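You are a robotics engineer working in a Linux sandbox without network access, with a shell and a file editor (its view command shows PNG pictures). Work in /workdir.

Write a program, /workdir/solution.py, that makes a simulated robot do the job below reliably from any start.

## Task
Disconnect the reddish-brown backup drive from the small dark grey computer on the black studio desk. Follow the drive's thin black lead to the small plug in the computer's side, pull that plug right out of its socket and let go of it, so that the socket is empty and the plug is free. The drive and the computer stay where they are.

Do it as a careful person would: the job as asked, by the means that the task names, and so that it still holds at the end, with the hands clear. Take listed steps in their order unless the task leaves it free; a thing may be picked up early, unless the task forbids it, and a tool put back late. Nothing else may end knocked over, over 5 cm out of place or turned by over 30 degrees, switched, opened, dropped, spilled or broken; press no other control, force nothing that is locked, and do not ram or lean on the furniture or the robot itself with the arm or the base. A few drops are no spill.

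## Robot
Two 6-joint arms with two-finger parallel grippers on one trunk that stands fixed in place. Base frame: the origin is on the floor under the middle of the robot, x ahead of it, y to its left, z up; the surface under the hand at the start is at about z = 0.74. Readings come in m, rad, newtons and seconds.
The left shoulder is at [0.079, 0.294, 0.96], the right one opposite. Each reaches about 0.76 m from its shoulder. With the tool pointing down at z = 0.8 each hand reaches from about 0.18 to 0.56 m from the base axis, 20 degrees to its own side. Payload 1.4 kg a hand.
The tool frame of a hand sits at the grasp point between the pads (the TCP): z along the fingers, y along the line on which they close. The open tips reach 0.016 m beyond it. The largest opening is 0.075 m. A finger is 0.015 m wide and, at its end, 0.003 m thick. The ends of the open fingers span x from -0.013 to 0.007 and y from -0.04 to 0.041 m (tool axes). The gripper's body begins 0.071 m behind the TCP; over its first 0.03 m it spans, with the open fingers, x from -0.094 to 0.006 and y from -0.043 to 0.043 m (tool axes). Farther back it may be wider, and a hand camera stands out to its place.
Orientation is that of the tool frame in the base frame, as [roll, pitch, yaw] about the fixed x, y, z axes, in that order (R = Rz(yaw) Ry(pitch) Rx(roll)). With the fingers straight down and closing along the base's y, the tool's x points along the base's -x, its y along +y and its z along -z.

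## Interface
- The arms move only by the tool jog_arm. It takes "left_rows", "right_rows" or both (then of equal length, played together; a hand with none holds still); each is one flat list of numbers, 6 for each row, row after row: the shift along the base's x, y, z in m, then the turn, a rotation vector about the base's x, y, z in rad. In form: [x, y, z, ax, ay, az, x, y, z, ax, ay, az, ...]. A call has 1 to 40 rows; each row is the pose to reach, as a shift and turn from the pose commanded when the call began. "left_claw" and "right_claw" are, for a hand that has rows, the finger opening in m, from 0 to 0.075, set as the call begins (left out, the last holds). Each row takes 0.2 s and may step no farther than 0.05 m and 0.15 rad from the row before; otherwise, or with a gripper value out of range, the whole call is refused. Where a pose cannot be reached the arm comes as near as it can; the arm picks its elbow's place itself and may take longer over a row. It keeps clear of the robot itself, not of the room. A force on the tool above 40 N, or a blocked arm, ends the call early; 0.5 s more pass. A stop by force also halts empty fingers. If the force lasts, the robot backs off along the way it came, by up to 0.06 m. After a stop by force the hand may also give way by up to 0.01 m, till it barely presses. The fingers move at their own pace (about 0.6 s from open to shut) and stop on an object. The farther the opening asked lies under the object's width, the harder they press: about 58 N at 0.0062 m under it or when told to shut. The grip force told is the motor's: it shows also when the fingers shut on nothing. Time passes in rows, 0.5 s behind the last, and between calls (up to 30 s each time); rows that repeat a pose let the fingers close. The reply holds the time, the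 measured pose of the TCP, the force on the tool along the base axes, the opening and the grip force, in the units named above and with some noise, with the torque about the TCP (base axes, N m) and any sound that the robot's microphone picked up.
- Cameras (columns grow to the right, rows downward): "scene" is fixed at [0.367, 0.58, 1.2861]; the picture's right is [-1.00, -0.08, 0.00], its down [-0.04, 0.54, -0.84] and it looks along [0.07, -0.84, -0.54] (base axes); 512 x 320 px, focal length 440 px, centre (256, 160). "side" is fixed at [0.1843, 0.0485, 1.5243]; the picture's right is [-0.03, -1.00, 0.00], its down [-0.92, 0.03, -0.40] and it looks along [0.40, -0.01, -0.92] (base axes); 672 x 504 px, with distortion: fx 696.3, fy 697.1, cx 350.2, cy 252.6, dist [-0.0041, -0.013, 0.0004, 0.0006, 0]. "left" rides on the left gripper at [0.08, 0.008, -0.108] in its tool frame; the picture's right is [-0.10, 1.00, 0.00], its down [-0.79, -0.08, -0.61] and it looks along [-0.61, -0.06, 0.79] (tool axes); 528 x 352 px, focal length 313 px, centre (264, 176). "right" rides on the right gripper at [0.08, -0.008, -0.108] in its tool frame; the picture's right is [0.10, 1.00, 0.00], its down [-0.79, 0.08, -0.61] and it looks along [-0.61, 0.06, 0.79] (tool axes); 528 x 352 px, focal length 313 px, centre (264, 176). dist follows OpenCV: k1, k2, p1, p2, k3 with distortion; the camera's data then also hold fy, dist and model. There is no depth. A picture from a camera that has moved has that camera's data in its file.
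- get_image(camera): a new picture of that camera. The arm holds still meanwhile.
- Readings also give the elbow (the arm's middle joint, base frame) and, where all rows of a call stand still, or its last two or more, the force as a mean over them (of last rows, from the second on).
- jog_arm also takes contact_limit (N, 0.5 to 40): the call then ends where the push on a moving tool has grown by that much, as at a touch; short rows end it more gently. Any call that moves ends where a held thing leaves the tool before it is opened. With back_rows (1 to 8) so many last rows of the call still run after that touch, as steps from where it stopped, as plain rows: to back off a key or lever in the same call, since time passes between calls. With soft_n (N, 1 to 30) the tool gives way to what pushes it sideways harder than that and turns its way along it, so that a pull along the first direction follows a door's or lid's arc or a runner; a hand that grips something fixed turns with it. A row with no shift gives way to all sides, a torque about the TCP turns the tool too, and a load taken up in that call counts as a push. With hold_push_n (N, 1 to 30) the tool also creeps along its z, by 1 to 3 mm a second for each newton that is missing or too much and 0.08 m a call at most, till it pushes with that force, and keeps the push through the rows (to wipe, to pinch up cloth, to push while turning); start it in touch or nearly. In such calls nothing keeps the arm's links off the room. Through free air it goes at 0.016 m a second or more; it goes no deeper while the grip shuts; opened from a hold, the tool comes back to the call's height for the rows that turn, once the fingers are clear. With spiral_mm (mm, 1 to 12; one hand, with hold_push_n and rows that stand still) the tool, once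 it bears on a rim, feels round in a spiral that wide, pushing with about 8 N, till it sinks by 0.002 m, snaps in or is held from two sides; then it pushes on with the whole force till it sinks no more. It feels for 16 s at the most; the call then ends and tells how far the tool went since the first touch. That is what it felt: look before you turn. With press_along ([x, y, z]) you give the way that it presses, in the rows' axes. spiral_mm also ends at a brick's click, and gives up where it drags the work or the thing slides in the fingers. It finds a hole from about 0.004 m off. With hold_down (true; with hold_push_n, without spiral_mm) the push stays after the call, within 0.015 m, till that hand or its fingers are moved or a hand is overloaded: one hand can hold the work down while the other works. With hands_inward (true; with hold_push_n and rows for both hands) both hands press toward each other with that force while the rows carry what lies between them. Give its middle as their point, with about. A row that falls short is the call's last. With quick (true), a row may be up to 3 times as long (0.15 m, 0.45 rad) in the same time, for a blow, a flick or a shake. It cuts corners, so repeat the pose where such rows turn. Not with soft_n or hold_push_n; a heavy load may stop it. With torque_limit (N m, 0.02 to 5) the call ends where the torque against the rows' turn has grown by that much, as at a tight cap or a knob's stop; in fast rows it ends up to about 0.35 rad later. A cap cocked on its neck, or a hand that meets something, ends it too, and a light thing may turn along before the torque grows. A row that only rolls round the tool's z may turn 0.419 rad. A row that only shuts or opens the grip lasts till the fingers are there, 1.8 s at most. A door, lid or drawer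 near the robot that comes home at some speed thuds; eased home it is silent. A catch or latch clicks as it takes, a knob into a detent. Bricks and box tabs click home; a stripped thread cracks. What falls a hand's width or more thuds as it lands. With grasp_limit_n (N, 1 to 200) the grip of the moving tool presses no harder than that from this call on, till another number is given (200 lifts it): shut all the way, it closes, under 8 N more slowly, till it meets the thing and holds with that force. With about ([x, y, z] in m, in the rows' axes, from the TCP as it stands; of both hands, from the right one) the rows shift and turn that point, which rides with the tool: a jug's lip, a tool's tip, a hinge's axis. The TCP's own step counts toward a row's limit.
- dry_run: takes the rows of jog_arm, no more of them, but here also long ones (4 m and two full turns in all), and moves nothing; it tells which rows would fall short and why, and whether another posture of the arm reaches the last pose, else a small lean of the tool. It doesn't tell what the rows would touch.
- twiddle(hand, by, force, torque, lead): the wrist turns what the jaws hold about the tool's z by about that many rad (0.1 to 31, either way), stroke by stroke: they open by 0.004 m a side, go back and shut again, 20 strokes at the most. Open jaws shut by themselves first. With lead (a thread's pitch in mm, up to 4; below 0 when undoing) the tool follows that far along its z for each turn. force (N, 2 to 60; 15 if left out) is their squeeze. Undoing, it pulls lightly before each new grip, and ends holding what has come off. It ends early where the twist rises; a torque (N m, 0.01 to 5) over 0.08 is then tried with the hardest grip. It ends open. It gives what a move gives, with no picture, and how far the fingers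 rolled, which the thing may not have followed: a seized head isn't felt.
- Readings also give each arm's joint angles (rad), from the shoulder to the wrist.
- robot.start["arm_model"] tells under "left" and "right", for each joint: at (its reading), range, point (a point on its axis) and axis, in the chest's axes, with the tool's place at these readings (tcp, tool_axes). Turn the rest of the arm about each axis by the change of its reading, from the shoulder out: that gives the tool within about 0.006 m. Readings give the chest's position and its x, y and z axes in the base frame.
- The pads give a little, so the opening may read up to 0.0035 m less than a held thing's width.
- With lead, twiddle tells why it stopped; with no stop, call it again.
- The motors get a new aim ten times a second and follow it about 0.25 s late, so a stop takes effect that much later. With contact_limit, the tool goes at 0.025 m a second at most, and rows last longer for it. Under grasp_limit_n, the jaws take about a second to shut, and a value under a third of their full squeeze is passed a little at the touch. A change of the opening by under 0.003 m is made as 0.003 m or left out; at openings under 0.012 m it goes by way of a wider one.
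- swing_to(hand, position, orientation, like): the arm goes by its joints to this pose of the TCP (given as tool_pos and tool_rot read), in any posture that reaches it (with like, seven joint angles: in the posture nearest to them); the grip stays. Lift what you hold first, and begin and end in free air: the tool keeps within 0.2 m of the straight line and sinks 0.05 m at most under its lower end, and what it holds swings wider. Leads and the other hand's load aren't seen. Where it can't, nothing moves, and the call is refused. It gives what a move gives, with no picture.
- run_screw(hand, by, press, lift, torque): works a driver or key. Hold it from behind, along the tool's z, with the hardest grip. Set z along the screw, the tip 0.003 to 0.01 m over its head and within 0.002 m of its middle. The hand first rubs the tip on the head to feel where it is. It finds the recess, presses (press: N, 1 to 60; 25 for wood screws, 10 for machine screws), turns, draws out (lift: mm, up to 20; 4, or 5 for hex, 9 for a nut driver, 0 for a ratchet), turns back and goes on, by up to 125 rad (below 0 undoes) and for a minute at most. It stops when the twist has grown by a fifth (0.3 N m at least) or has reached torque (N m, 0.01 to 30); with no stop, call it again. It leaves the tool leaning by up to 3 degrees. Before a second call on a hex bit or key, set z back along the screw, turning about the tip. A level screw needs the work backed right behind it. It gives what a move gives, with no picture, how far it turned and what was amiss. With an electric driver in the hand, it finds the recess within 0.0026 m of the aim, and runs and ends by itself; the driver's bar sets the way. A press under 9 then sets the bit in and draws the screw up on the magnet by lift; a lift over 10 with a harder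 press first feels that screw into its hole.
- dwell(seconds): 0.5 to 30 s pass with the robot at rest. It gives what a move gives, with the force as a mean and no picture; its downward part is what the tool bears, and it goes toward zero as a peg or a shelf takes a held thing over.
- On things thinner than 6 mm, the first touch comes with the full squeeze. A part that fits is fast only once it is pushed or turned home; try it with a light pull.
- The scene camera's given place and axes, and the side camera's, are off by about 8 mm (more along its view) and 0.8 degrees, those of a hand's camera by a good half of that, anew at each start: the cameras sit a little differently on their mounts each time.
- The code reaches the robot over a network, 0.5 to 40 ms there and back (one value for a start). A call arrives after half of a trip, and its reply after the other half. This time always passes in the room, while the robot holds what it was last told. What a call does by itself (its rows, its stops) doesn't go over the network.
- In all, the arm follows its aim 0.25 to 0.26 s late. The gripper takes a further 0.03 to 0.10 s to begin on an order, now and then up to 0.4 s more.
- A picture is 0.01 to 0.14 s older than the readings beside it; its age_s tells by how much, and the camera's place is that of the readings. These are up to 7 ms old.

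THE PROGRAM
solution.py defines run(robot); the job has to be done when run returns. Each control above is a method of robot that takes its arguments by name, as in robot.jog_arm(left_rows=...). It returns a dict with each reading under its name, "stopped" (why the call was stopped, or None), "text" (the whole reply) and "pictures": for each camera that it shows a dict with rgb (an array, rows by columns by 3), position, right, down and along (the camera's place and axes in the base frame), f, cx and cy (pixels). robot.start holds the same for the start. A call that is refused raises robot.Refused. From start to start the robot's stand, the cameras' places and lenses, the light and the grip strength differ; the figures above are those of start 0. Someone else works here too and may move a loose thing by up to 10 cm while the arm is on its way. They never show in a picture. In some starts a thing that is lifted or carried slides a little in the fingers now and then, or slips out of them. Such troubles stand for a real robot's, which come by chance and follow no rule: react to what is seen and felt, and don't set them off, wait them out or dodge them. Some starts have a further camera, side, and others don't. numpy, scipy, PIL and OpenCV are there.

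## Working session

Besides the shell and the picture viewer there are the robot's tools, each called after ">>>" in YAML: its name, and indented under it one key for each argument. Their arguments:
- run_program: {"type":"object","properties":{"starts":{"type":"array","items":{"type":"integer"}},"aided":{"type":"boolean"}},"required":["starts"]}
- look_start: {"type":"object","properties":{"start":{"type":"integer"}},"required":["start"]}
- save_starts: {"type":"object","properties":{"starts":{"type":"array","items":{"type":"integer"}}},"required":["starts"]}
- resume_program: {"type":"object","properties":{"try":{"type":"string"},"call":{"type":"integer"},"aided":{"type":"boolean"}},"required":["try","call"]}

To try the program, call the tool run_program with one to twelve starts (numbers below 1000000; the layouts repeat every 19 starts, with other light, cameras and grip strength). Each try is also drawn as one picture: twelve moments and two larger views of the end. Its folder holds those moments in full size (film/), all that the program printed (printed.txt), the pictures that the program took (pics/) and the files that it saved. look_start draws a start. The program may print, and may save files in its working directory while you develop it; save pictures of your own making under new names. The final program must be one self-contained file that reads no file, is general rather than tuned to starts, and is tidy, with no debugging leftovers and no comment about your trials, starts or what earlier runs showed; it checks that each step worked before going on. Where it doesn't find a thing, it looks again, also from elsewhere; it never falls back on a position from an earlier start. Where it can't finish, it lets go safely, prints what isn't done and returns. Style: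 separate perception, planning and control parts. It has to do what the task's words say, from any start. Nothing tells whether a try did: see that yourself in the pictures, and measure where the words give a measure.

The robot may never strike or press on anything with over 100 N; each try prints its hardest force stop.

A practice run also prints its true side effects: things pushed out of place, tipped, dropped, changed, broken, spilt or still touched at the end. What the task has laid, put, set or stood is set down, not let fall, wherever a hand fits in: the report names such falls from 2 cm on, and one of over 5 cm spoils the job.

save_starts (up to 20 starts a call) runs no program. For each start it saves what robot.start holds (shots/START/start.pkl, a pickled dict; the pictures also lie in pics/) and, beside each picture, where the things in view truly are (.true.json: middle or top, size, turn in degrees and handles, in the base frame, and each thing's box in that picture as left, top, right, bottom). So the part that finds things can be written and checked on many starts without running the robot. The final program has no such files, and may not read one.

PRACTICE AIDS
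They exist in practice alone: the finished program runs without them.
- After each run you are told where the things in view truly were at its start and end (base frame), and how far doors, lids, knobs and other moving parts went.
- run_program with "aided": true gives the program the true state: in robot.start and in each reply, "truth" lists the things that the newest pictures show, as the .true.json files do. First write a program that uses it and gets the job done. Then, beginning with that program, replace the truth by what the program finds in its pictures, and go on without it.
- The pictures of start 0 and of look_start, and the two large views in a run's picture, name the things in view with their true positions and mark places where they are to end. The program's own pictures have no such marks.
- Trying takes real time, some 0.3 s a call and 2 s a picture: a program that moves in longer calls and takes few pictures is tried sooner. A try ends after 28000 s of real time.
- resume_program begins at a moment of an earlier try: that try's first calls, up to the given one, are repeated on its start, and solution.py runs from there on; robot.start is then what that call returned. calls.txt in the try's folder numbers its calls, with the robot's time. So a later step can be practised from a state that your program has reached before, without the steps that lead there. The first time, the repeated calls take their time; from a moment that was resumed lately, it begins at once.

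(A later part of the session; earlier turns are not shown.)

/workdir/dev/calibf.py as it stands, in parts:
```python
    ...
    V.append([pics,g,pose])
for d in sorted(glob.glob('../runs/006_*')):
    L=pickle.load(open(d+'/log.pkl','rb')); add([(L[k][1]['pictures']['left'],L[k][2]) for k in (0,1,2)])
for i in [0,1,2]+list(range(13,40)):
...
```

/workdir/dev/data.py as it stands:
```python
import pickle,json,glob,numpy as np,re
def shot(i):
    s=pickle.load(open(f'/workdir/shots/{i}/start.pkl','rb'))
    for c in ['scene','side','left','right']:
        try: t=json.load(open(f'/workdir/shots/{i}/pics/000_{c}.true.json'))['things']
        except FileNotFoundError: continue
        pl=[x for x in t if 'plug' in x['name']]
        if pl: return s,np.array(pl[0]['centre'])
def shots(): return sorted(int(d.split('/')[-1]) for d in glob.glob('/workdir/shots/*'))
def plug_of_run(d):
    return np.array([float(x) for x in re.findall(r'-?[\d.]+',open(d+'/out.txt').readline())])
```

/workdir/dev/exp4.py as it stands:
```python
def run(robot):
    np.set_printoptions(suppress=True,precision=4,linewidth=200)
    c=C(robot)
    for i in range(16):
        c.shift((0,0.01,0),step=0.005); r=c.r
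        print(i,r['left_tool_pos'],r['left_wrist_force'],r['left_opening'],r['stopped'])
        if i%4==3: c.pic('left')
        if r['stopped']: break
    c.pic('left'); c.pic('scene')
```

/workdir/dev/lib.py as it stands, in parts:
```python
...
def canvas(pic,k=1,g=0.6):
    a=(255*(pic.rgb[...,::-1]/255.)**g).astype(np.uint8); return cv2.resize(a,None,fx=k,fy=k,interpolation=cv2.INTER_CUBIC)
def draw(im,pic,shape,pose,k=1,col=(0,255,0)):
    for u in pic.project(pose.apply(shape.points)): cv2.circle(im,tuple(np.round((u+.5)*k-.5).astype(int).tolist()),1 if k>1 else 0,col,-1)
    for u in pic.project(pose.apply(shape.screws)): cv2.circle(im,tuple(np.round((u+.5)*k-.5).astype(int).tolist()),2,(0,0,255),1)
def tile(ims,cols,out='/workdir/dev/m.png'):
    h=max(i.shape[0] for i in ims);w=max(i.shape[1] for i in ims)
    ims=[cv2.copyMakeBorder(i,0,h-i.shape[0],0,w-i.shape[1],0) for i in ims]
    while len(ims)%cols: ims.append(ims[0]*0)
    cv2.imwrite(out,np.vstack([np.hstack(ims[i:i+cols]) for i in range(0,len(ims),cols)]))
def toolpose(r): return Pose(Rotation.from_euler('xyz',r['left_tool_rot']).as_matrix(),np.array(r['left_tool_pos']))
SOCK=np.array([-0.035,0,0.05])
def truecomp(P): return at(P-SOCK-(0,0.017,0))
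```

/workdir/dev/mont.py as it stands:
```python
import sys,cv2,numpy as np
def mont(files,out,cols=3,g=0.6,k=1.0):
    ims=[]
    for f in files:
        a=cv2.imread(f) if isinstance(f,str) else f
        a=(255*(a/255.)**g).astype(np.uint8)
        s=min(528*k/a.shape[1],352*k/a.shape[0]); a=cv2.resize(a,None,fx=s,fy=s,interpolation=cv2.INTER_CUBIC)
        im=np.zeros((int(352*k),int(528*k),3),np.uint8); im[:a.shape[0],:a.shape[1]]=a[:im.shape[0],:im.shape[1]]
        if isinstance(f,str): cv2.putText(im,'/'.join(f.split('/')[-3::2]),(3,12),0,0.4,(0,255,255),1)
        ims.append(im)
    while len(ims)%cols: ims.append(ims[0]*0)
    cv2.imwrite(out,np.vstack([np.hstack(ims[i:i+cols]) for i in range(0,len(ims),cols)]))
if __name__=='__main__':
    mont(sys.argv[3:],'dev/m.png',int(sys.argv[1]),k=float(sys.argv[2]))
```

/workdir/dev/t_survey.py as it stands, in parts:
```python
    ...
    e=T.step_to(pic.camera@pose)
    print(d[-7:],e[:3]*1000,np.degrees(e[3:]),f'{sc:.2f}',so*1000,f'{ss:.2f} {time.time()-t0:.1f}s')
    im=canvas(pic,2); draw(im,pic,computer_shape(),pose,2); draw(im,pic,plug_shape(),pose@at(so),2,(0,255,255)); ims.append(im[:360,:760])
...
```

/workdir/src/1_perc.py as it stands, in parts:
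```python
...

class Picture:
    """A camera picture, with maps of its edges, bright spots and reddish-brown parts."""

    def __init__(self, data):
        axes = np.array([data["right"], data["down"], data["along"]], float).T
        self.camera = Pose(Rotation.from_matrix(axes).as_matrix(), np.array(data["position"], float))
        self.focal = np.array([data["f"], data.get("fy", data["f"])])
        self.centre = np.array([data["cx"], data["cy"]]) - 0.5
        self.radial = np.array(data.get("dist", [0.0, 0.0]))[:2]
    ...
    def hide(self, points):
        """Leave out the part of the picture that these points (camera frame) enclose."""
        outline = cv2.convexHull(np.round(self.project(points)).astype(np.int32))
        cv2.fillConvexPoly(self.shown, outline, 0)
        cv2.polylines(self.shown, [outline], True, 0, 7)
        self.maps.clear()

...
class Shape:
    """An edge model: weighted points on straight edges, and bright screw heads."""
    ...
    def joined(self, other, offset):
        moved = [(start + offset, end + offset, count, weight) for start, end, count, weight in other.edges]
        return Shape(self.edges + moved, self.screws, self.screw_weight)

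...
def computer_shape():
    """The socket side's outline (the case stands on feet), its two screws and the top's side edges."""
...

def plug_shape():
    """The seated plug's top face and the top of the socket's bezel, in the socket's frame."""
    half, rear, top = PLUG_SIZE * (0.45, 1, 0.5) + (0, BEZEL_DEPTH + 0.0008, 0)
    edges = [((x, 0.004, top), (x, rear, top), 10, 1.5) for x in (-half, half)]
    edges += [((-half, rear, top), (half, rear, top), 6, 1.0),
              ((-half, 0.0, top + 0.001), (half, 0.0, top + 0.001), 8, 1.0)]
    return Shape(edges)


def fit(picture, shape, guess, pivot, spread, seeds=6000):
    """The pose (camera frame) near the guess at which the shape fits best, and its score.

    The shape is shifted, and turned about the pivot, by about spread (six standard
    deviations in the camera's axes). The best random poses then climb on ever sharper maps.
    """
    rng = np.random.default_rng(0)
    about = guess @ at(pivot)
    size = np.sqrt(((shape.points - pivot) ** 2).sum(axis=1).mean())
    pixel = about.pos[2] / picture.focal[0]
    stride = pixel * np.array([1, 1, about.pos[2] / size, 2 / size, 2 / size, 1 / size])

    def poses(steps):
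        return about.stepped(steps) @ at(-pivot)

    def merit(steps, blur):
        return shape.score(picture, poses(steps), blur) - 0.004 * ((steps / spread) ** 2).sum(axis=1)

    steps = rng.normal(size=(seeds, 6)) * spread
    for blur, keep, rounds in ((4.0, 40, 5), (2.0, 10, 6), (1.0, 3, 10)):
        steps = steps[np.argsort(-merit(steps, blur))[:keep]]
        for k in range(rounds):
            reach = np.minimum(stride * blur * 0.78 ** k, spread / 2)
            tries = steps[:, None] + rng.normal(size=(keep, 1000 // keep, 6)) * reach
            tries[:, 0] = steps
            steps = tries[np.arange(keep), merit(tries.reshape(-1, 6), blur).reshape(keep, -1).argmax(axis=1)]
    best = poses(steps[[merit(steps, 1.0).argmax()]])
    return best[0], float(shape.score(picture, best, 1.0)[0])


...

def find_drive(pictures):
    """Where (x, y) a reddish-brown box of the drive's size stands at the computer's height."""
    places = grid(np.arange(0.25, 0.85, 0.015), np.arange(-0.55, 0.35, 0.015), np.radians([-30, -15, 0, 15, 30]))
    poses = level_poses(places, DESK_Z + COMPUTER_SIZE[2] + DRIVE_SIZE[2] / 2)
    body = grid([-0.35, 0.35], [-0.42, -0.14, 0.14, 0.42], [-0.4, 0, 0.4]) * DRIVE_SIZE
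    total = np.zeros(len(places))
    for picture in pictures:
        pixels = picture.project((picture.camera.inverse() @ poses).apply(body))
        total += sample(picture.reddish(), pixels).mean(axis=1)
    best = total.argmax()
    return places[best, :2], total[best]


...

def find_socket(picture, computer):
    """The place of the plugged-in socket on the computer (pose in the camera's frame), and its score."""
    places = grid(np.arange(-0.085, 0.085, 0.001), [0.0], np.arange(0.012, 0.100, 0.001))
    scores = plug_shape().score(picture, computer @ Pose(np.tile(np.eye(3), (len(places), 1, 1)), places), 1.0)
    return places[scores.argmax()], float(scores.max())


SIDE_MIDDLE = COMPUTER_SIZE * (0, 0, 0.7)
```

View /workdir/runs/007_start3/film.png

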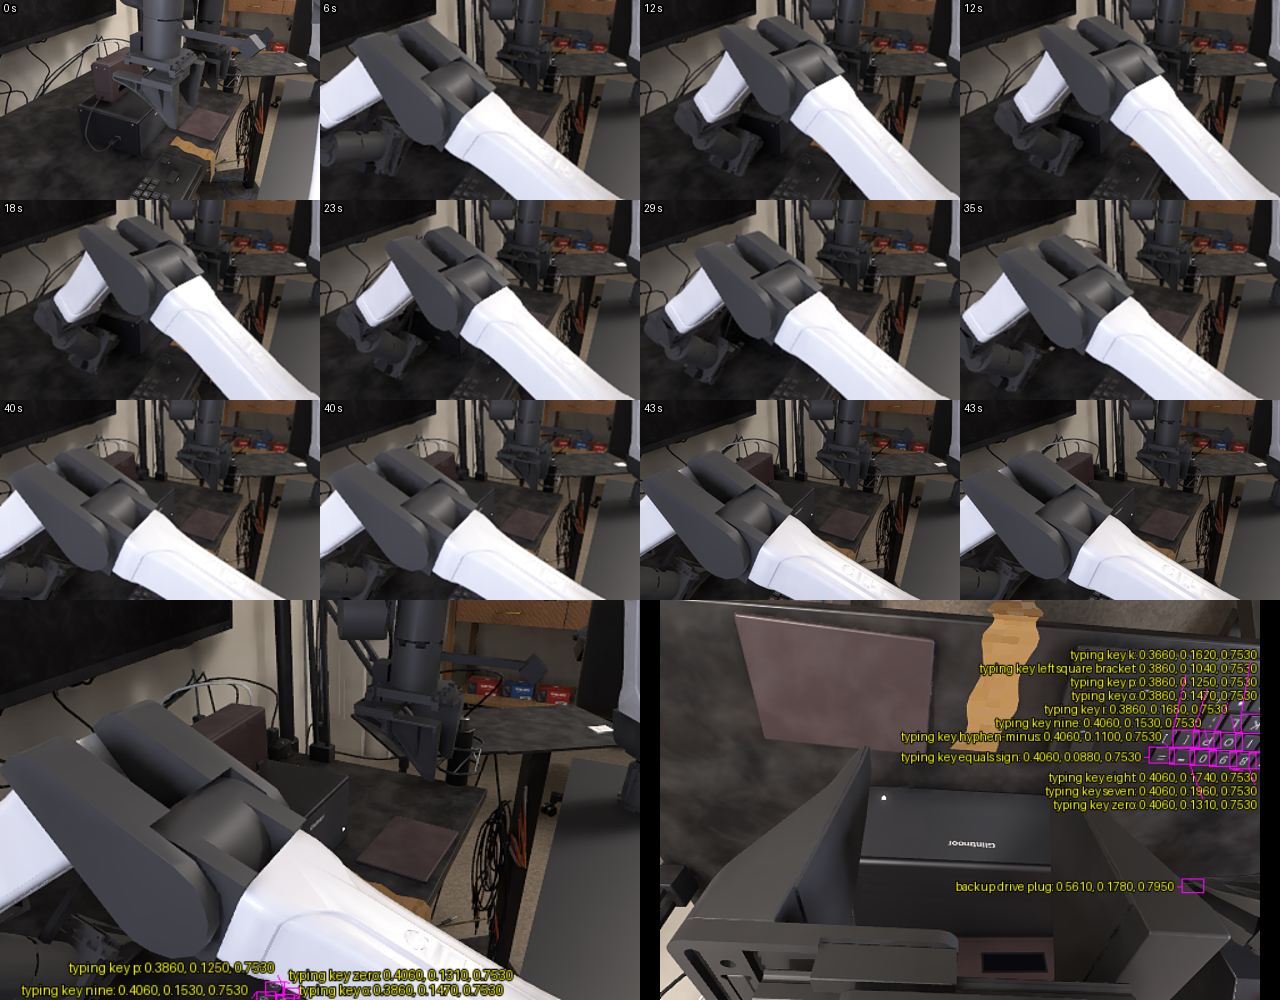

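```bash
cd /workdir
cat > src/0_head.py <<'E'
"""Pull the backup drive's plug out of the computer's side and leave it on the desk.

Perception  fits edge models of the drive, the computer, the plug and the fingers to pictures.
Planning    turns what was found into tool poses that the left arm can reach.
Control     moves the arm, checks every step and tries again where one did not work.

Lengths are in metres, angles in radians and forces in newtons.
"""
from dataclasses import dataclass

import cv2
import numpy as np
from scipy.optimize import least_squares
from scipy.spatial.transform import Rotation

DESK_Z = 0.74
COMPUTER_SIZE = np.array([0.200, 0.230, 0.115])
DRIVE_SIZE = np.array([0.060, 0.170, 0.115])
PLUG_SIZE = np.array([0.016, 0.030, 0.008])
BEZEL_DEPTH = 0.002
TONGUE_LENGTH = 0.012


class Trouble(Exception):
    """A step did not work."""


@dataclass
class Pose:
    """A rigid transform. Both parts may carry a leading batch axis."""
    rot: np.ndarray
    pos: np.ndarray

    def __matmul__(self, other):
        return Pose(self.rot @ other.rot, (self.rot @ other.pos[..., None])[..., 0] + self.pos)

    def __getitem__(self, index):
        return Pose(self.rot[index], self.pos[index])

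    def inverse(self):
        return Pose(self.rot.T, -self.rot.T @ self.pos)

    def apply(self, points):
        return points @ np.swapaxes(self.rot, -1, -2) + self.pos[..., None, :]

    def shifted(self, shift):
        return Pose(self.rot, self.pos + shift)

    def step_to(self, other):
        """Shift and rotation vector, in the parent's axes, that lead to the other pose."""
        return np.r_[other.pos - self.pos, Rotation.from_matrix(other.rot @ self.rot.T).as_rotvec()]

    def stepped(self, step):
        return Pose(turn(step[..., 3:]) @ self.rot, self.pos + step[..., :3])


def turn(rotation_vector):
    return Rotation.from_rotvec(rotation_vector).as_matrix()


def at(position):
    """The unturned pose at a position, or one for each of several."""
    position = np.asarray(position, float)
    return Pose(np.broadcast_to(np.eye(3), position.shape + (3,)), position)


def grid(*axes):
    return np.stack(np.meshgrid(*axes, indexing="ij"), -1).reshape(-1, len(axes))


def tool_pose(readings):
    return Pose(Rotation.from_euler("xyz", readings["left_tool_rot"]).as_matrix(),
                np.array(readings["left_tool_pos"], float))


E
python3 - <<'E'
s=open('/workdir/src/1_perc.py').read()
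i=s.index('def plug_shape'); j=s.index('def fit(')
new='''def body_edges():
    """The outline of the seated plug's top face, in the socket's frame."""
    half, rear, top = PLUG_SIZE * (0.45, 1, 0.5) + (0, BEZEL_DEPTH + 0.0008, 0)
    sides = [((x, 2 * BEZEL_DEPTH, top), (x, rear, top), 10, 1.5) for x in (-half, half)]
    return sides + [((-half, rear, top), (half, rear, top), 6, 1.0)]


def seated_plug_shape():
    """The plug's body and the top of the socket's bezel."""
    half, top = 0.45 * PLUG_SIZE[0], PLUG_SIZE[2] / 2 + 0.001
    return Shape(body_edges() + [((-half, 0.0, top), (half, 0.0, top), 8, 1.0)])


def free_plug_shape():
    """The plug's body and its metal tongue, which shows once it is out."""
    half, top, root, tip = 0.006, 0.0023, BEZEL_DEPTH, BEZEL_DEPTH - TONGUE_LENGTH
    tongue = [((x, tip, top), (x, root, top), 6, 1.0) for x in (-half, half)]
    tongue += [((-half, y, z), (half, y, z), 6, 1.5) for y, z in ((tip, top), (root, PLUG_SIZE[2] / 2))]
    return Shape(body_edges() + tongue)


def finger_corners(opening):
    """For each finger, the corners that the hand camera sees, in the tool's frame."""
    corners = 0.001 * np.array([
        (5.6, -0.2, 13.8), (6.2, 2.1, 13.9), (6.1, 7.4, -13.9), (6.1, 23.0, -51.7), (5.4, -0.3, 4.6),
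        (6.3, 4.0, -60.1), (-6.6, 0.1, 15.7), (-32.4, 0.4, -17.8), (5.2, 3.1, -55.6), (-6.3, 3.4, -55.8)])
    return [(corners + (0, opening / 2, 0)) * (1, side, 1) for side in (-1, 1)]


def finger_shape(opening):
    edges = ((0, 1, 3, 0.7), (1, 2, 10, 1.0), (2, 3, 14, 1.0), (4, 5, 14, 1.0),
             (0, 6, 5, 0.7), (6, 7, 12, 1.0), (8, 9, 6, 0.5))
    return Shape((corners[a], corners[b], count, weight)
                 for corners in finger_corners(opening) for a, b, count, weight in edges)


'''
s=s[:i]+new+s[j:]
i=s.index('def find_socket')
s=s[:i]+'''def find_socket(picture, computer):
    """The place on the computer (its pose in the camera's frame) with a plug in it, and its score."""
    places = grid(np.arange(-0.085, 0.085, 0.001), [0.0], np.arange(0.012, 0.100, 0.001))
    scores = seated_plug_shape().score(picture, computer @ at(places), 1.0)
    return places[scores.argmax()], float(scores.max())


def plug_in_socket(picture, socket):
    """The score of a plug that is wholly or partly in the socket (its pose in the camera's frame)."""
    play = np.arange(-0.002, 0.0021, 0.001)
    places = grid(play, np.arange(0.0, TONGUE_LENGTH + 0.001, 0.001), play)
    return float(Shape(body_edges()).score(picture, socket @ at(places), 1.0).max())


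class HandCamera:
    """The left hand's camera. Every picture of the fingers refines where the tool sits in it."""
    MOUNT_SPREAD = np.repeat([0.004, 0.012], 3)
    FINGERS_SEEN = 0.4

    def __init__(self, start):
        self.tool = self.stated = Picture(start["pictures"]["left"]).camera.inverse() @ tool_pose(start)
        self.corrections = []

    def take_in(self, data, opening):
        """The picture with the fingers left out."""
        picture = Picture(data)
        tool, score = fit(picture, finger_shape(opening), self.stated, np.zeros(3), self.MOUNT_SPREAD)
        if score > self.FINGERS_SEEN:
            self.corrections.append(self.stated.step_to(tool))
            self.tool = self.stated.stepped(np.median(self.corrections, axis=0))
        for corners in finger_corners(opening):
            picture.hide(self.tool.apply(corners))
        return picture


@dataclass
class Bearing:
    """Ties the arm's readings, which are some millimetres and degrees off, to the computer."""
    computer: Pose
    tool_error: Pose

    @classmethod
    def from_sighting(cls, computer_axes, reading, hand):
        """From the true tool pose in the computer's frame and the reading that goes with it."""
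        return cls(Pose(computer_axes, reading.pos - computer_axes @ hand.pos),
                   Pose(reading.rot.T @ computer_axes @ hand.rot, np.zeros(3)))

    def hand(self, reading):
        """The true tool pose in the computer's frame."""
        return self.computer.inverse() @ reading @ self.tool_error

    def reading(self, hand):
        return self.computer @ hand @ self.tool_error.inverse()


'''
s=s.replace('''class Picture:''','''SIDE_MIDDLE = COMPUTER_SIZE * (0, 0, 0.7)


class Picture:''',1)
open('/workdir/src/1_perc.py','w').write(s)
E
cd dev; cat > t_near.py <<'E'
from lib import *; import time
ims=[]
np.set_printoptions(precision=1)
for d in sorted(glob.glob('../runs/006_*')):
    L=pickle.load(open(d+'/log.pkl','rb')); P=plug_of_run(d); T=truecomp(P)
    st,_=shot(int(d.split('start')[1]))
    cam=HandCamera(st); B=Bearing(T,at((0,0,0))); so=None; print(d[-7:])
    for k in (0,2,3,4,6,9):
        r=L[k][2]; rd=toolpose(r); pic=cam.take_in(L[k][1]['pictures']['left'],r['left_opening'])
        h0=B.hand(rd); guess=cam.tool@h0.inverse()
        if k==6:
            g=cam.tool@held
            pose,sc=fit(pic,free_plug_shape(),g,np.array([0,0.01,0]),np.array([.002,.006,.004,.08,.03,.03]))
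            p=h0@cam.tool.inverse()@pose
            print('   held',(p.pos-so)*1000,held.step_to(cam.tool.inverse()@pose)*np.repeat([1000,57.3],3),f'{sc:.2f}')
            im=canvas(pic,3); draw(im,pic,free_plug_shape(),pose,3); ims.append(im[100:750,500:1000]); continue
        if k in(0,9):
            pose,sc=fit(pic,computer_shape(),guess,SIDE_MIDDLE,np.array([.025,.025,.02,.07,.07,.07]),20000)
            s2,ss=find_socket(pic,pose)
            if k==0: so=s2
            ex=f'{s2*1000} {ss:.2f}'
        else:
            pose,sc=fit(pic,computer_shape().joined(seated_plug_shape(),so),guess,so,np.array([.005,.005,.005,.02,.02,.02])); ex=''
        h=pose.inverse()@cam.tool; B=Bearing.from_sighting(T.rot,rd,h); held=h.inverse()@at(so)
        print('  ',k,'jump',h0.step_to(h)*np.repeat([1000,57.3],3),'hand',(h.pos-so)*1000,f'{sc:.2f} in={plug_in_socket(pic,pose@at(so)):.2f}',ex,'mount',(cam.tool.pos-cam.stated.pos)*1000,len(cam.corrections))
tile(ims,5)
E
python3 t_near.py
```

```text
start10
   0 jump [-8.5 -7.   1.4  2.5 -3.8 -1.2] hand [-11.1  92.4 107.7] 0.71 in=0.47 [-35.   0.  50.] 0.54 mount [ 2.7 -4.5  2. ] 1
   2 jump [ 6.2  2.9  3.6 -0.9  0.2  1.1] hand [-3.  59.5 72.5] 0.59 in=0.45  mount [ 2.7 -4.4  1.3] 2
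   3 jump [-0.4 -0.4  1.5 -0.9 -0.4  0.4] hand [-1.6 32.  38.6] 0.47 in=0.47  mount [ 2.7 -4.5  1.1] 3
   4 jump [-0.7 -0.4  1.  -0.5  0.3  0.2] hand [-2.6 17.5 12.5] 0.44 in=0.57  mount [ 2.7 -4.5  1.2] 4
   held [ 9.8 37.3 16.5] [ 2.3  1.9 -4.  -0.5  6.7  0.3] 0.53
   9 jump [-5.5 -2.1 -6.   2.8 -0.6 -1.4] hand [-14.8 104.4  89.4] 0.64 in=0.10 [-33.   0.  50.] 0.24 mount [ 2.7 -4.5  1.2] 6
start11
   0 jump [ 4.9 -0.2  2.4  2.6  3.9  0.7] hand [  3.3 110.9 109.6] 0.67 in=0.50 [-35.   0.  50.] 0.57 mount [ 3.6 -2.7  6.5] 1
   2 jump [ 1.2  4.6 -2.3 -0.2 -0.1  0.1] hand [ 6.9 67.2 70.3] 0.63 in=0.55  mount [ 3.6 -2.7  6.4] 2
   3 jump [-0.2  0.4  0.6 -0.1 -0.1 -0.2] hand [ 6.2 41.7 31.5] 0.46 in=0.46  mount [ 3.7 -2.6  6.5] 3
   4 jump [ 0.  -0.4  0.1 -0.5  0.2  0. ] hand [10.  25.8  8. ] 0.42 in=0.44  mount [ 3.7 -2.7  6.4] 4
   held [ 3.8 21.1 10. ] [ 7.4  2.6  0.1  1.3  4.1 -1.4] 0.24
   9 jump [-9.9 -5.9  2.4 -0.6 -0.   2.7] hand [-17.2 114.6  82.7] 0.35 in=0.06 [-37.   0.  58.] 0.28 mount [ 3.7 -2.7  6.3] 6
start12
   0 jump [-3.5 -2.8  1.2  2.9 -0.5 -0.5] hand [ -5.1 101.1 107. ] 0.67 in=0.59 [-35.   0.  50.] 0.63 mount [-2.1 -6.2  3.6] 1
   2 jump [ 3.   2.   1.4 -0.8 -0.3  0.4] hand [-1.6 61.9 72.7] 0.60 in=0.48  mount [-2.1 -6.3  3.8] 2
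   3 jump [ 0.3  0.2  0.7 -0.7 -0.1  0.1] hand [ 3.  35.3 38.1] 0.46 in=0.47  mount [-2.  -6.3  4. ] 3
   4 jump [-0.7 -0.3 -0.1 -0.3 -0.1  0.2] hand [-0.4 21.8  8.4] 0.43 in=0.55  mount [-2.1 -6.3  3.8] 4
   held [ 8.4 34.  17.6] [ 1.2  0.  -1.8 -0.9  6.7 -0.2] 0.55
   9 jump [-8.6 -3.5 -4.9 -0.2 -0.6  0.8] hand [-20.4 112.7  77.1] 0.36 in=0.04 [-35.   0.  55.] 0.23 mount [-2.1 -6.3  3.6] 6
_start3
   0 jump [-6.9 -0.7  6.5  1.  -3.3 -0.8] hand [ -4.5  98.5 104. ] 0.63 in=0.49 [-34.   0.  50.] 0.56 mount [-4.5 -0.3 -0.9] 1
   2 jump [ 3.   1.8  1.6 -1.   0.2  0.6] hand [-6.8 63.7 75.1] 0.53 in=0.37  mount [-4.5 -0.3 -0.9] 1
   3 jump [ 0.4 -0.5  1.3 -0.6  0.1  0.3] hand [-0.3 35.8 44.6] 0.40 in=0.31  mount [-4.6 -0.3 -1.4] 2
   4 jump [ 0.3  0.   0.9 -0.6  0.5 -0. ] hand [-4.5 23.8 14.4] 0.38 in=0.42  mount [-4.6 -0.3 -1.4] 2
   held [ 4.  27.1  8.7] [ 2.1  4.3 -4.2 -0.1  8.6  0.3] 0.50
   9 jump [-3.9 -2.1 -4.6  2.  -1.5 -0.8] hand [ -6.6 101.4 107. ] 0.68 in=-0.01 [56.  0. 64.] 0.21 mount [-4.5 -0.3 -0.9] 3
_start4
   0 jump [ 3.7  6.9 10.9 -0.4  2.3  0.9] hand [  7.7 107.7 115.1] 0.71 in=0.57 [-36.   0.  50.] 0.59 mount [-4.2  0.5 -1.1] 1
   2 jump [-0.2  2.  -3.4 -0.3  0.4 -0.3] hand [ 4.2 72.2 76.4] 0.66 in=0.59  mount [-4.2  0.3 -0.7] 2
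   3 jump [-0.4  0.  -0.4 -0.2  0.5 -0.1] hand [ 5.1 44.7 38.8] 0.48 in=0.48  mount [-4.2  0.3 -1.1] 3
   4 jump [ 0.1  0.1 -0.4 -0.  -0.5 -0.1] hand [ 6.5 31.5 11. ] 0.47 in=0.56  mount [-4.2  0.3 -1.3] 4
   held [18.4 38.7  9.7] [-0.1 -6.8 -0.5  1.3  5.8 -2. ] 0.61
   9 jump [ 1.1 -2.4  5.   0.5 -0.5  0.6] hand [ -0.6 121.9  96.4] 0.65 in=0.14 [-36.   0.  83.] 0.23 mount [-4.2  0.4 -1.3] 6
_start5
   0 jump [ 8.9  0.  -1.3  3.6  5.8  1.2] hand [  6.8  97.3 101.4] 0.66 in=0.54 [-36.   0.  49.] 0.57 mount [ 0.5 -0.7 -3.9] 1
   2 jump [-0.8  6.2 -3.4  0.2 -0.4 -0.3] hand [ 8.9 68.6 66.6] 0.60 in=0.51  mount [ 0.5 -0.5 -4.5] 2
   3 jump [ 0.   0.8 -0.2 -0.3  0.2 -0.2] hand [ 9.6 42.9 27.4] 0.43 in=0.49  mount [ 0.5 -0.5 -5.1] 3
   4 jump [-0.2 -0.7 -0.3  0.1 -0.  -0.1] hand [10.7 28.3  4.1] 0.35 in=0.35  mount [ 0.5 -0.4 -5. ] 4
   held [11.  35.1  6.5] [-2.1  0.7  0.7  0.5 -0.2 -0.2] 0.18
   9 jump [ 1.1 -6.4 18.6  0.9  1.1  0.1] hand [ -6.2 125.9  85.9] 0.17 in=-0.03 [53.  0. 59.] 0.23 mount [ 0.5 -0.4 -5. ] 6
_start6
   0 jump [ 5.3  6.  12.1 -0.3  2.2  0.8] hand [-15.8 113.9 113.1] 0.70 in=0.38 [-34.   0.  50.] 0.45 mount [ 1.6 -1.1  0.5] 1
   2 jump [-0.8  2.6 -3.3 -0.7  1.  -0.3] hand [ 3.9 71.4 78.7] 0.60 in=0.52  mount [ 1.6 -1.1  0.1] 2
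   3 jump [-0.4 -0.6  1.7 -0.4 -0.  -0.2] hand [ 4.8 44.4 41.5] 0.47 in=0.47  mount [ 1.5 -1.1 -0.3] 3
   4 jump [ 0.3  0.9 -0.5 -0.4  0.5  0. ] hand [ 4.6 32.2 14.7] 0.45 in=0.50  mount [ 1.5 -1.1 -0.2] 4
   held [12.  36.1 12. ] [ 0.1 -4.6 -0.5 -0.7  7.8 -0.5] 0.62
   9 jump [ 1.7 -2.1  2.7  1.2 -1.1  1. ] hand [  4.  112.4 115.6] 0.69 in=0.05 [-35.   0.  99.] 0.23 mount [ 1.5 -1.1 -0.2] 6
_start7
   0 jump [4.9 3.2 3.9 1.6 3.9 0.9] hand [ -2.8 110.5 104.9] 0.66 in=0.48 [-35.   0.  50.] 0.55 mount [ 2.3 -1.2  1.4] 1
   2 jump [ 0.3  2.6 -2.2 -0.4 -0.  -0.1] hand [ 6.8 68.9 72.5] 0.59 in=0.51  mount [ 2.3 -1.2  1.7] 2
   3 jump [-0.6  0.2  0.9 -0.3 -0.3 -0.2] hand [ 5.7 42.4 32.2] 0.44 in=0.51  mount [ 2.3 -1.2  1.4] 3
   4 jump [ 0.4  0.2 -0.9  0.1  0.3  0.1] hand [ 5.5 28.   7.7] 0.41 in=0.48  mount [ 2.3 -1.2  1.3] 4
   held [15.2 40.3 14. ] [-0.6 -6.1  0.9 -0.   7.5 -1.4] 0.60
   9 jump [-5.1 -2.9 -0.3 -1.4 -0.5  1.4] hand [ -8.7 120.7  82.3] 0.43 in=0.11 [50.  0. 48.] 0.19 mount [ 2.3 -1.2  1.1] 6
_start8
   0 jump [-4.7  0.9 10.4  0.1 -2.2 -0.5] hand [-13.1  98.1  99.1] 0.70 in=0.57 [-34.   0.  50.] 0.61 mount [-5.3  1.8 -0.6] 1
   2 jump [ 2.5  1.8  0.8 -1.   0.7  0.6] hand [-1.9 65.  79.5] 0.62 in=0.58  mount [-5.2  1.9 -1.2] 2
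   3 jump [ 1.2  0.3  1.  -0.7  0.1 -0.2] hand [-1.6 39.7 41.7] 0.48 in=0.52  mount [-5.3  2.  -0.6] 3
   4 jump [-0.4 -0.3 -0.2 -0.3 -0.2  0.4] hand [ 1.1 25.1 19.7] 0.46 in=0.59  mount [-5.3  1.9 -1.2] 4
   held [ 9.  40.4 -2.2] [ 0.8 -1.7 -1.3  0.4  9.2 -1.1] 0.57
   9 jump [-2.8 -1.2 -1.4  1.7 -0.6 -0.5] hand [ -7.4 106.7 103.4] 0.72 in=-0.00 [52.  0. 61.] 0.21 mount [-5.3  1.9 -1.3] 6
_start9
   0 jump [-11.3  -3.6   4.3   2.1  -4.1  -1.5] hand [ -6.2  83.5 106.4] 0.70 in=0.50 [-36.   0.  49.] 0.50 mount [ 2.9 -1.6  7.2] 1
   2 jump [ 4.7  1.5  3.2 -0.8  0.2  1.4] hand [-7.3 60.6 74.1] 0.59 in=0.33  mount [ 2.9 -1.4  6.7] 2
   3 jump [-0.7 -1.   1.1 -0.9 -0.3  0.3] hand [-5.3 33.8 40.1] 0.42 in=0.35  mount [ 2.9 -1.4  6.1] 3
   4 jump [-0.1 -0.4 -1.  -0.4  0.5  0.1] hand [-4.6 18.8 14.3] 0.42 in=0.51  mount [ 2.9 -1.4  6.5] 4
   held [ 3.6 26.7  5.1] [ 1.   3.5 -1.8 -2.4  6.8  2.2] 0.53
   9 jump [-3.8 -0.3 -3.7  1.9 -0.9 -1.9] hand [-10.1  98.3 105.9] 0.71 in=0.00 [46.  0. 66.] 0.24 mount [ 3.  -1.4  6.5] 6
```

View /workdir/dev/m.png

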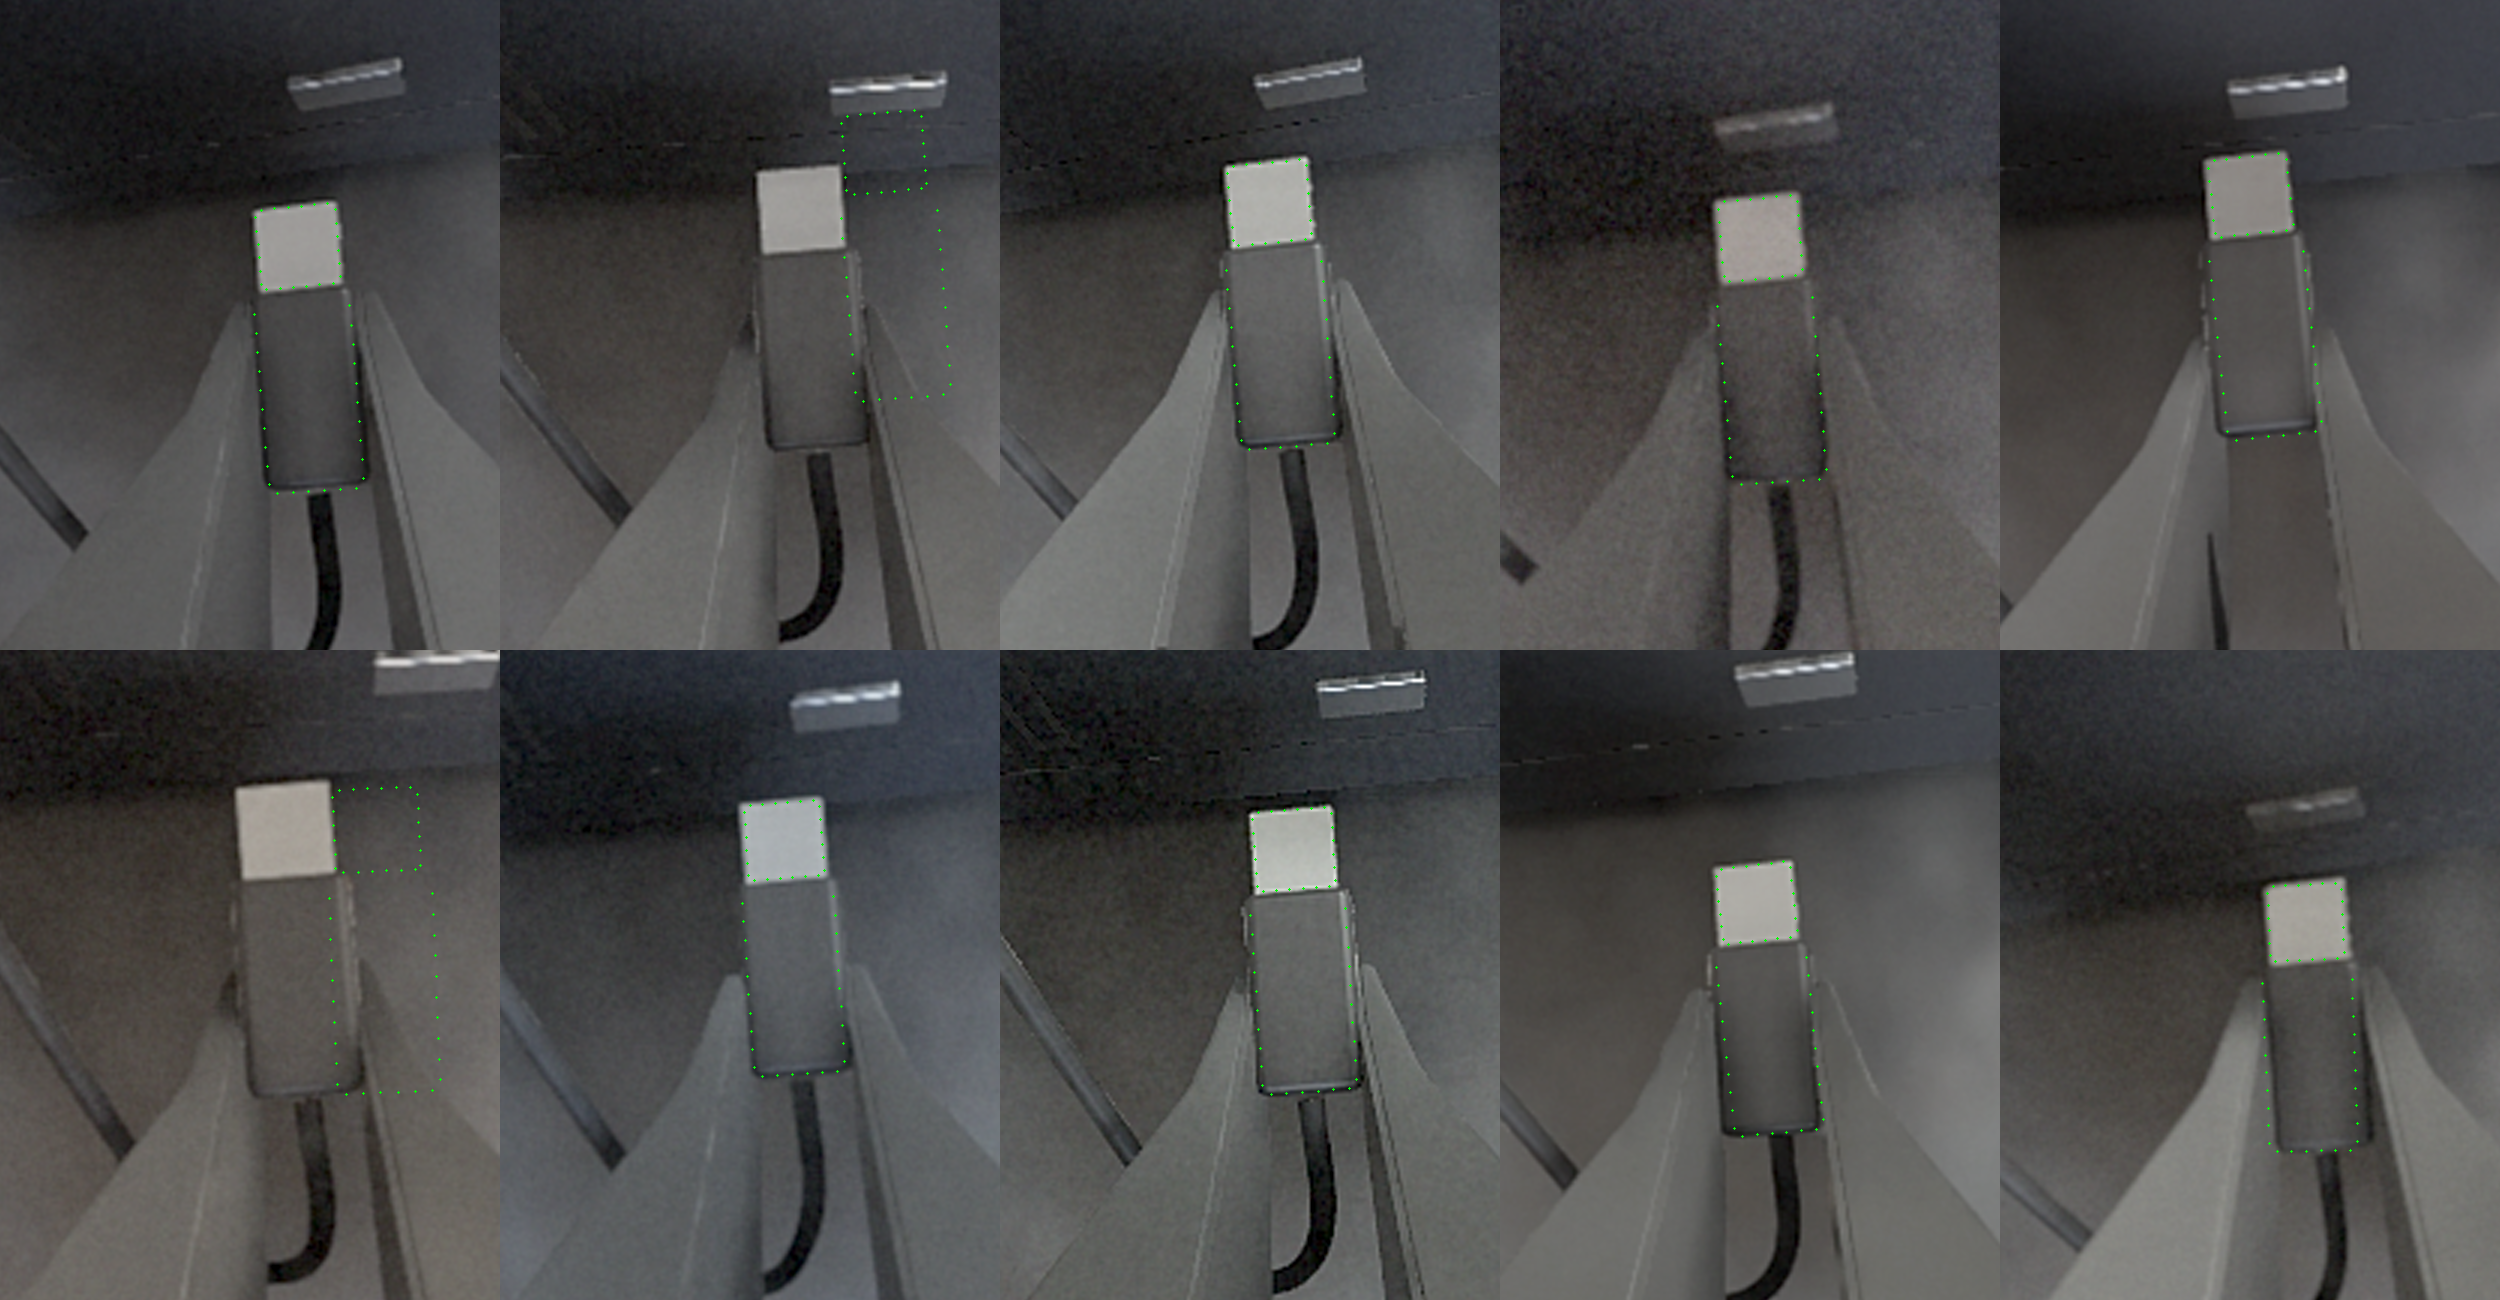

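```bash
cd /workdir; ls runs/006_start4/pics/*left.png; python3 dev/mont.py 3 1.1 $(ls runs/006_start4/pics/*left.png | tail -6); grep -A12 '^shut' runs/006_start4/out.txt | cut -c1-330; tail -8 runs/006_start4/out.txt | cut -c1-330
```

```text
runs/006_start4/pics/000_left.png
runs/006_start4/pics/003_left.png
runs/006_start4/pics/006_left.png
runs/006_start4/pics/009_left.png
runs/006_start4/pics/012_left.png
runs/006_start4/pics/016_left.png
runs/006_start4/pics/018_left.png
runs/006_start4/pics/030_left.png
runs/006_start4/pics/035_left.png
runs/006_start4/pics/037_left.png
runs/006_start4/pics/040_left.png
shut 14.5 [0.532, -0.0127, 0.7937] [179.1 -40.  -90.1] F [-2.9, 2.1, 2.8] T [0.02, -0.01, -0.12] op 0.0154 55.2 [0.347, 1.127, 0.0, 1.131, 0.625, 0.915, 2.0] None
   truth [('backup drive plug', [0.535, -0.018, 0.79], 32.0, 90, None), ('backup drive lead', [0.581, -0.009, 0.819], None, None, [[0.61, -0.083, 0.875], [0.55, 0.031, 0.774], [0.533, 0.017, 0.786], [0.61, -0.083, 0.875]]), ('computer', [0.57, -0.15, 0.797], -90.0, 0, None)]
pull 6 15.7 [0.5335, -0.0105, 0.7939] [179.6 -40.1 -90.5] F [3.5, -1.1, 1.8] T [0.24, -0.05, -0.01] op 0.0153 54.7 [0.342, 1.127, 0.0, 1.133, 0.62, 0.913, 1.993] None
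pull 12 16.8 [0.5338, -0.0097, 0.7937] [-179.8  -40.4  -91. ] F [5.0, -3.9, 1.8] T [0.38, 0.0, 0.06] op 0.0151 54.9 [0.34, 1.124, 0.0, 1.14, 0.609, 0.911, 1.986] None
pull 18 17.9 [0.5336, -0.009, 0.7937] [-179.4  -40.6  -91.4] F [3.9, -4.6, 0.7] T [0.4, 0.02, 0.11] op 0.0151 55.2 [0.339, 1.124, 0.0, 1.145, 0.602, 0.908, 1.983] None
pull 24 19.0 [0.5337, -0.0084, 0.7936] [-179.1  -40.8  -91.6] F [5.6, -8.1, -0.4] T [0.45, 0.12, 0.15] op 0.0151 55.0 [0.337, 1.121, 0.0, 1.154, 0.592, 0.906, 1.981] None
pull 30 20.1 [0.5338, -0.0079, 0.7935] [-178.6  -41.1  -91.9] F [7.1, -10.8, 0.2] T [0.46, 0.21, 0.17] op 0.0151 55.3 [0.335, 1.117, 0.0, 1.164, 0.579, 0.902, 1.981] None
pull 36 21.2 [0.5336, -0.0073, 0.7935] [-178.5  -41.3  -92.1] F [6.9, -11.9, 0.0] T [0.45, 0.22, 0.3] op 0.0151 54.9 [0.333, 1.117, 0.0, 1.169, 0.572, 0.899, 1.977] None
pull 42 22.4 [0.5334, -0.0067, 0.7934] [-178.2  -41.6  -92.3] F [7.6, -14.9, -0.4] T [0.49, 0.24, 0.42] op 0.0151 55.2 [0.332, 1.115, 0.0, 1.178, 0.562, 0.894, 1.976] None
pull 48 23.5 [0.5336, -0.0057, 0.7929] [-178.   -41.8  -92.6] F [6.1, -16.8, 0.1] T [0.48, 0.29, 0.45] op 0.0151 55.0 [0.33, 1.115, 0.0, 1.182, 0.559, 0.89, 1.972] None
pull 54 24.6 [0.5487, 0.026, 0.8024] [-175.   -43.   -93.8] F [5.6, -2.6, -0.7] T [0.08, -0.01, -0.16] op 0.0151 54.4 [0.26, 1.098, 0.0, 1.189, 0.565, 0.862, 1.906] None
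   truth [('backup drive plug', [0.552, 0.017, 0.801], 145.0, 92, None), ('backup drive lead', [0.587, 0.005, 0.826], None, None, [[0.61, -0.083, 0.875], [0.57, 0.062, 0.785], [0.553, 0.055, 0.792], [0.61, -0.083, 0.875]]), ('computer', [0.57, -0.15, 0.797], -90.0, 0, None)]
down 26.3 [0.5548, 0.0194, 0.788] [-178.1  -37.3  -92.3] F [-7.7, -1.7, 5.6] T [0.08, -0.08, -0.06] op 0.015 55.4 [0.284, 1.187, 0.0, 1.002, 0.731, 0.953, 1.897] None
down 27.6 [0.5618, 0.0176, 0.7822] [-177.1  -37.2  -92.3] F [-7.9, -2.6, 6.8] T [0.04, -0.13, -0.13] op 0.015 54.6 [0.286, 1.216, 0.0, 0.969, 0.716, 0.958, 1.909] None
down 29.0 [0.5639, 0.0166, 0.7791] [-177.1  -37.1  -92.4] F [-2.5, -5.1, 9.2] T [0.14, -0.17, -0.18] op 0.015 54.9 [0.286, 1.234, 0.0, 0.942, 0.724, 0.962, 1.909] None
   truth [('backup drive plug', [0.567, 0.006, 0.778], -108.0, 86, None), ('backup drive lead', [0.595, 0.0, 0.816], None, None, [[0.61, -0.083, 0.875], [0.585, 0.052, 0.767], [0.57, 0.049, 0.771], [0.61, -0.083, 0.875]]), ('computer', [0.57, -0.15, 0.797], -90.0, 0, None)]
open 30.7 [0.5595, 0.0419, 0.7557] [177.9 -33.2 -87. ] F [-1.1, -0.2, 6.7] T [-0.05, -0.13, -0.05] op 0.0351 0.5 [0.255, 1.258, 0.0, 0.948, 0.78, 1.009, 1.913] None
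   truth [('backup drive plug', [0.562, 0.037, 0.755], 104.0, 120, None), ('backup drive lead', [0.603, -0.001, 0.809], None, None, [[0.61, -0.083, 0.875], [0.6, 0.05, 0.748], [0.572, 0.046, 0.747], [0.61, -0.083, 0.875]])]
up 31.8 [0.5375, 0.0662, 0.7717] [172.4 -29.3 -84.1] F [8.9, -3.5, -2.1] T [-0.1, -0.06, -0.03] op 0.0351 0.5 [0.229, 1.171, 0.0, 1.025, 0.908, 1.045, 1.878] None
survey 33.5 [0.5291, 0.0802, 0.8748] [174.7 -56.3 -91.4] F [0.3, -0.6, -0.3] T [0.05, -0.02, 0.0] op 0.075 0.1 [0.119, 1.087, 0.0, 1.038, 1.04, 0.586, 1.6] None
   truth [('backup drive plug', [0.558, 0.045, 0.748], 147.0, 90, None), ('backup drive lead', [0.601, 0.004, 0.812], None, None, [[0.61, -0.083, 0.875], [0.583, 0.067, 0.754], [0.566, 0.058, 0.748], [0.61, -0.083, 0.875]])]
```

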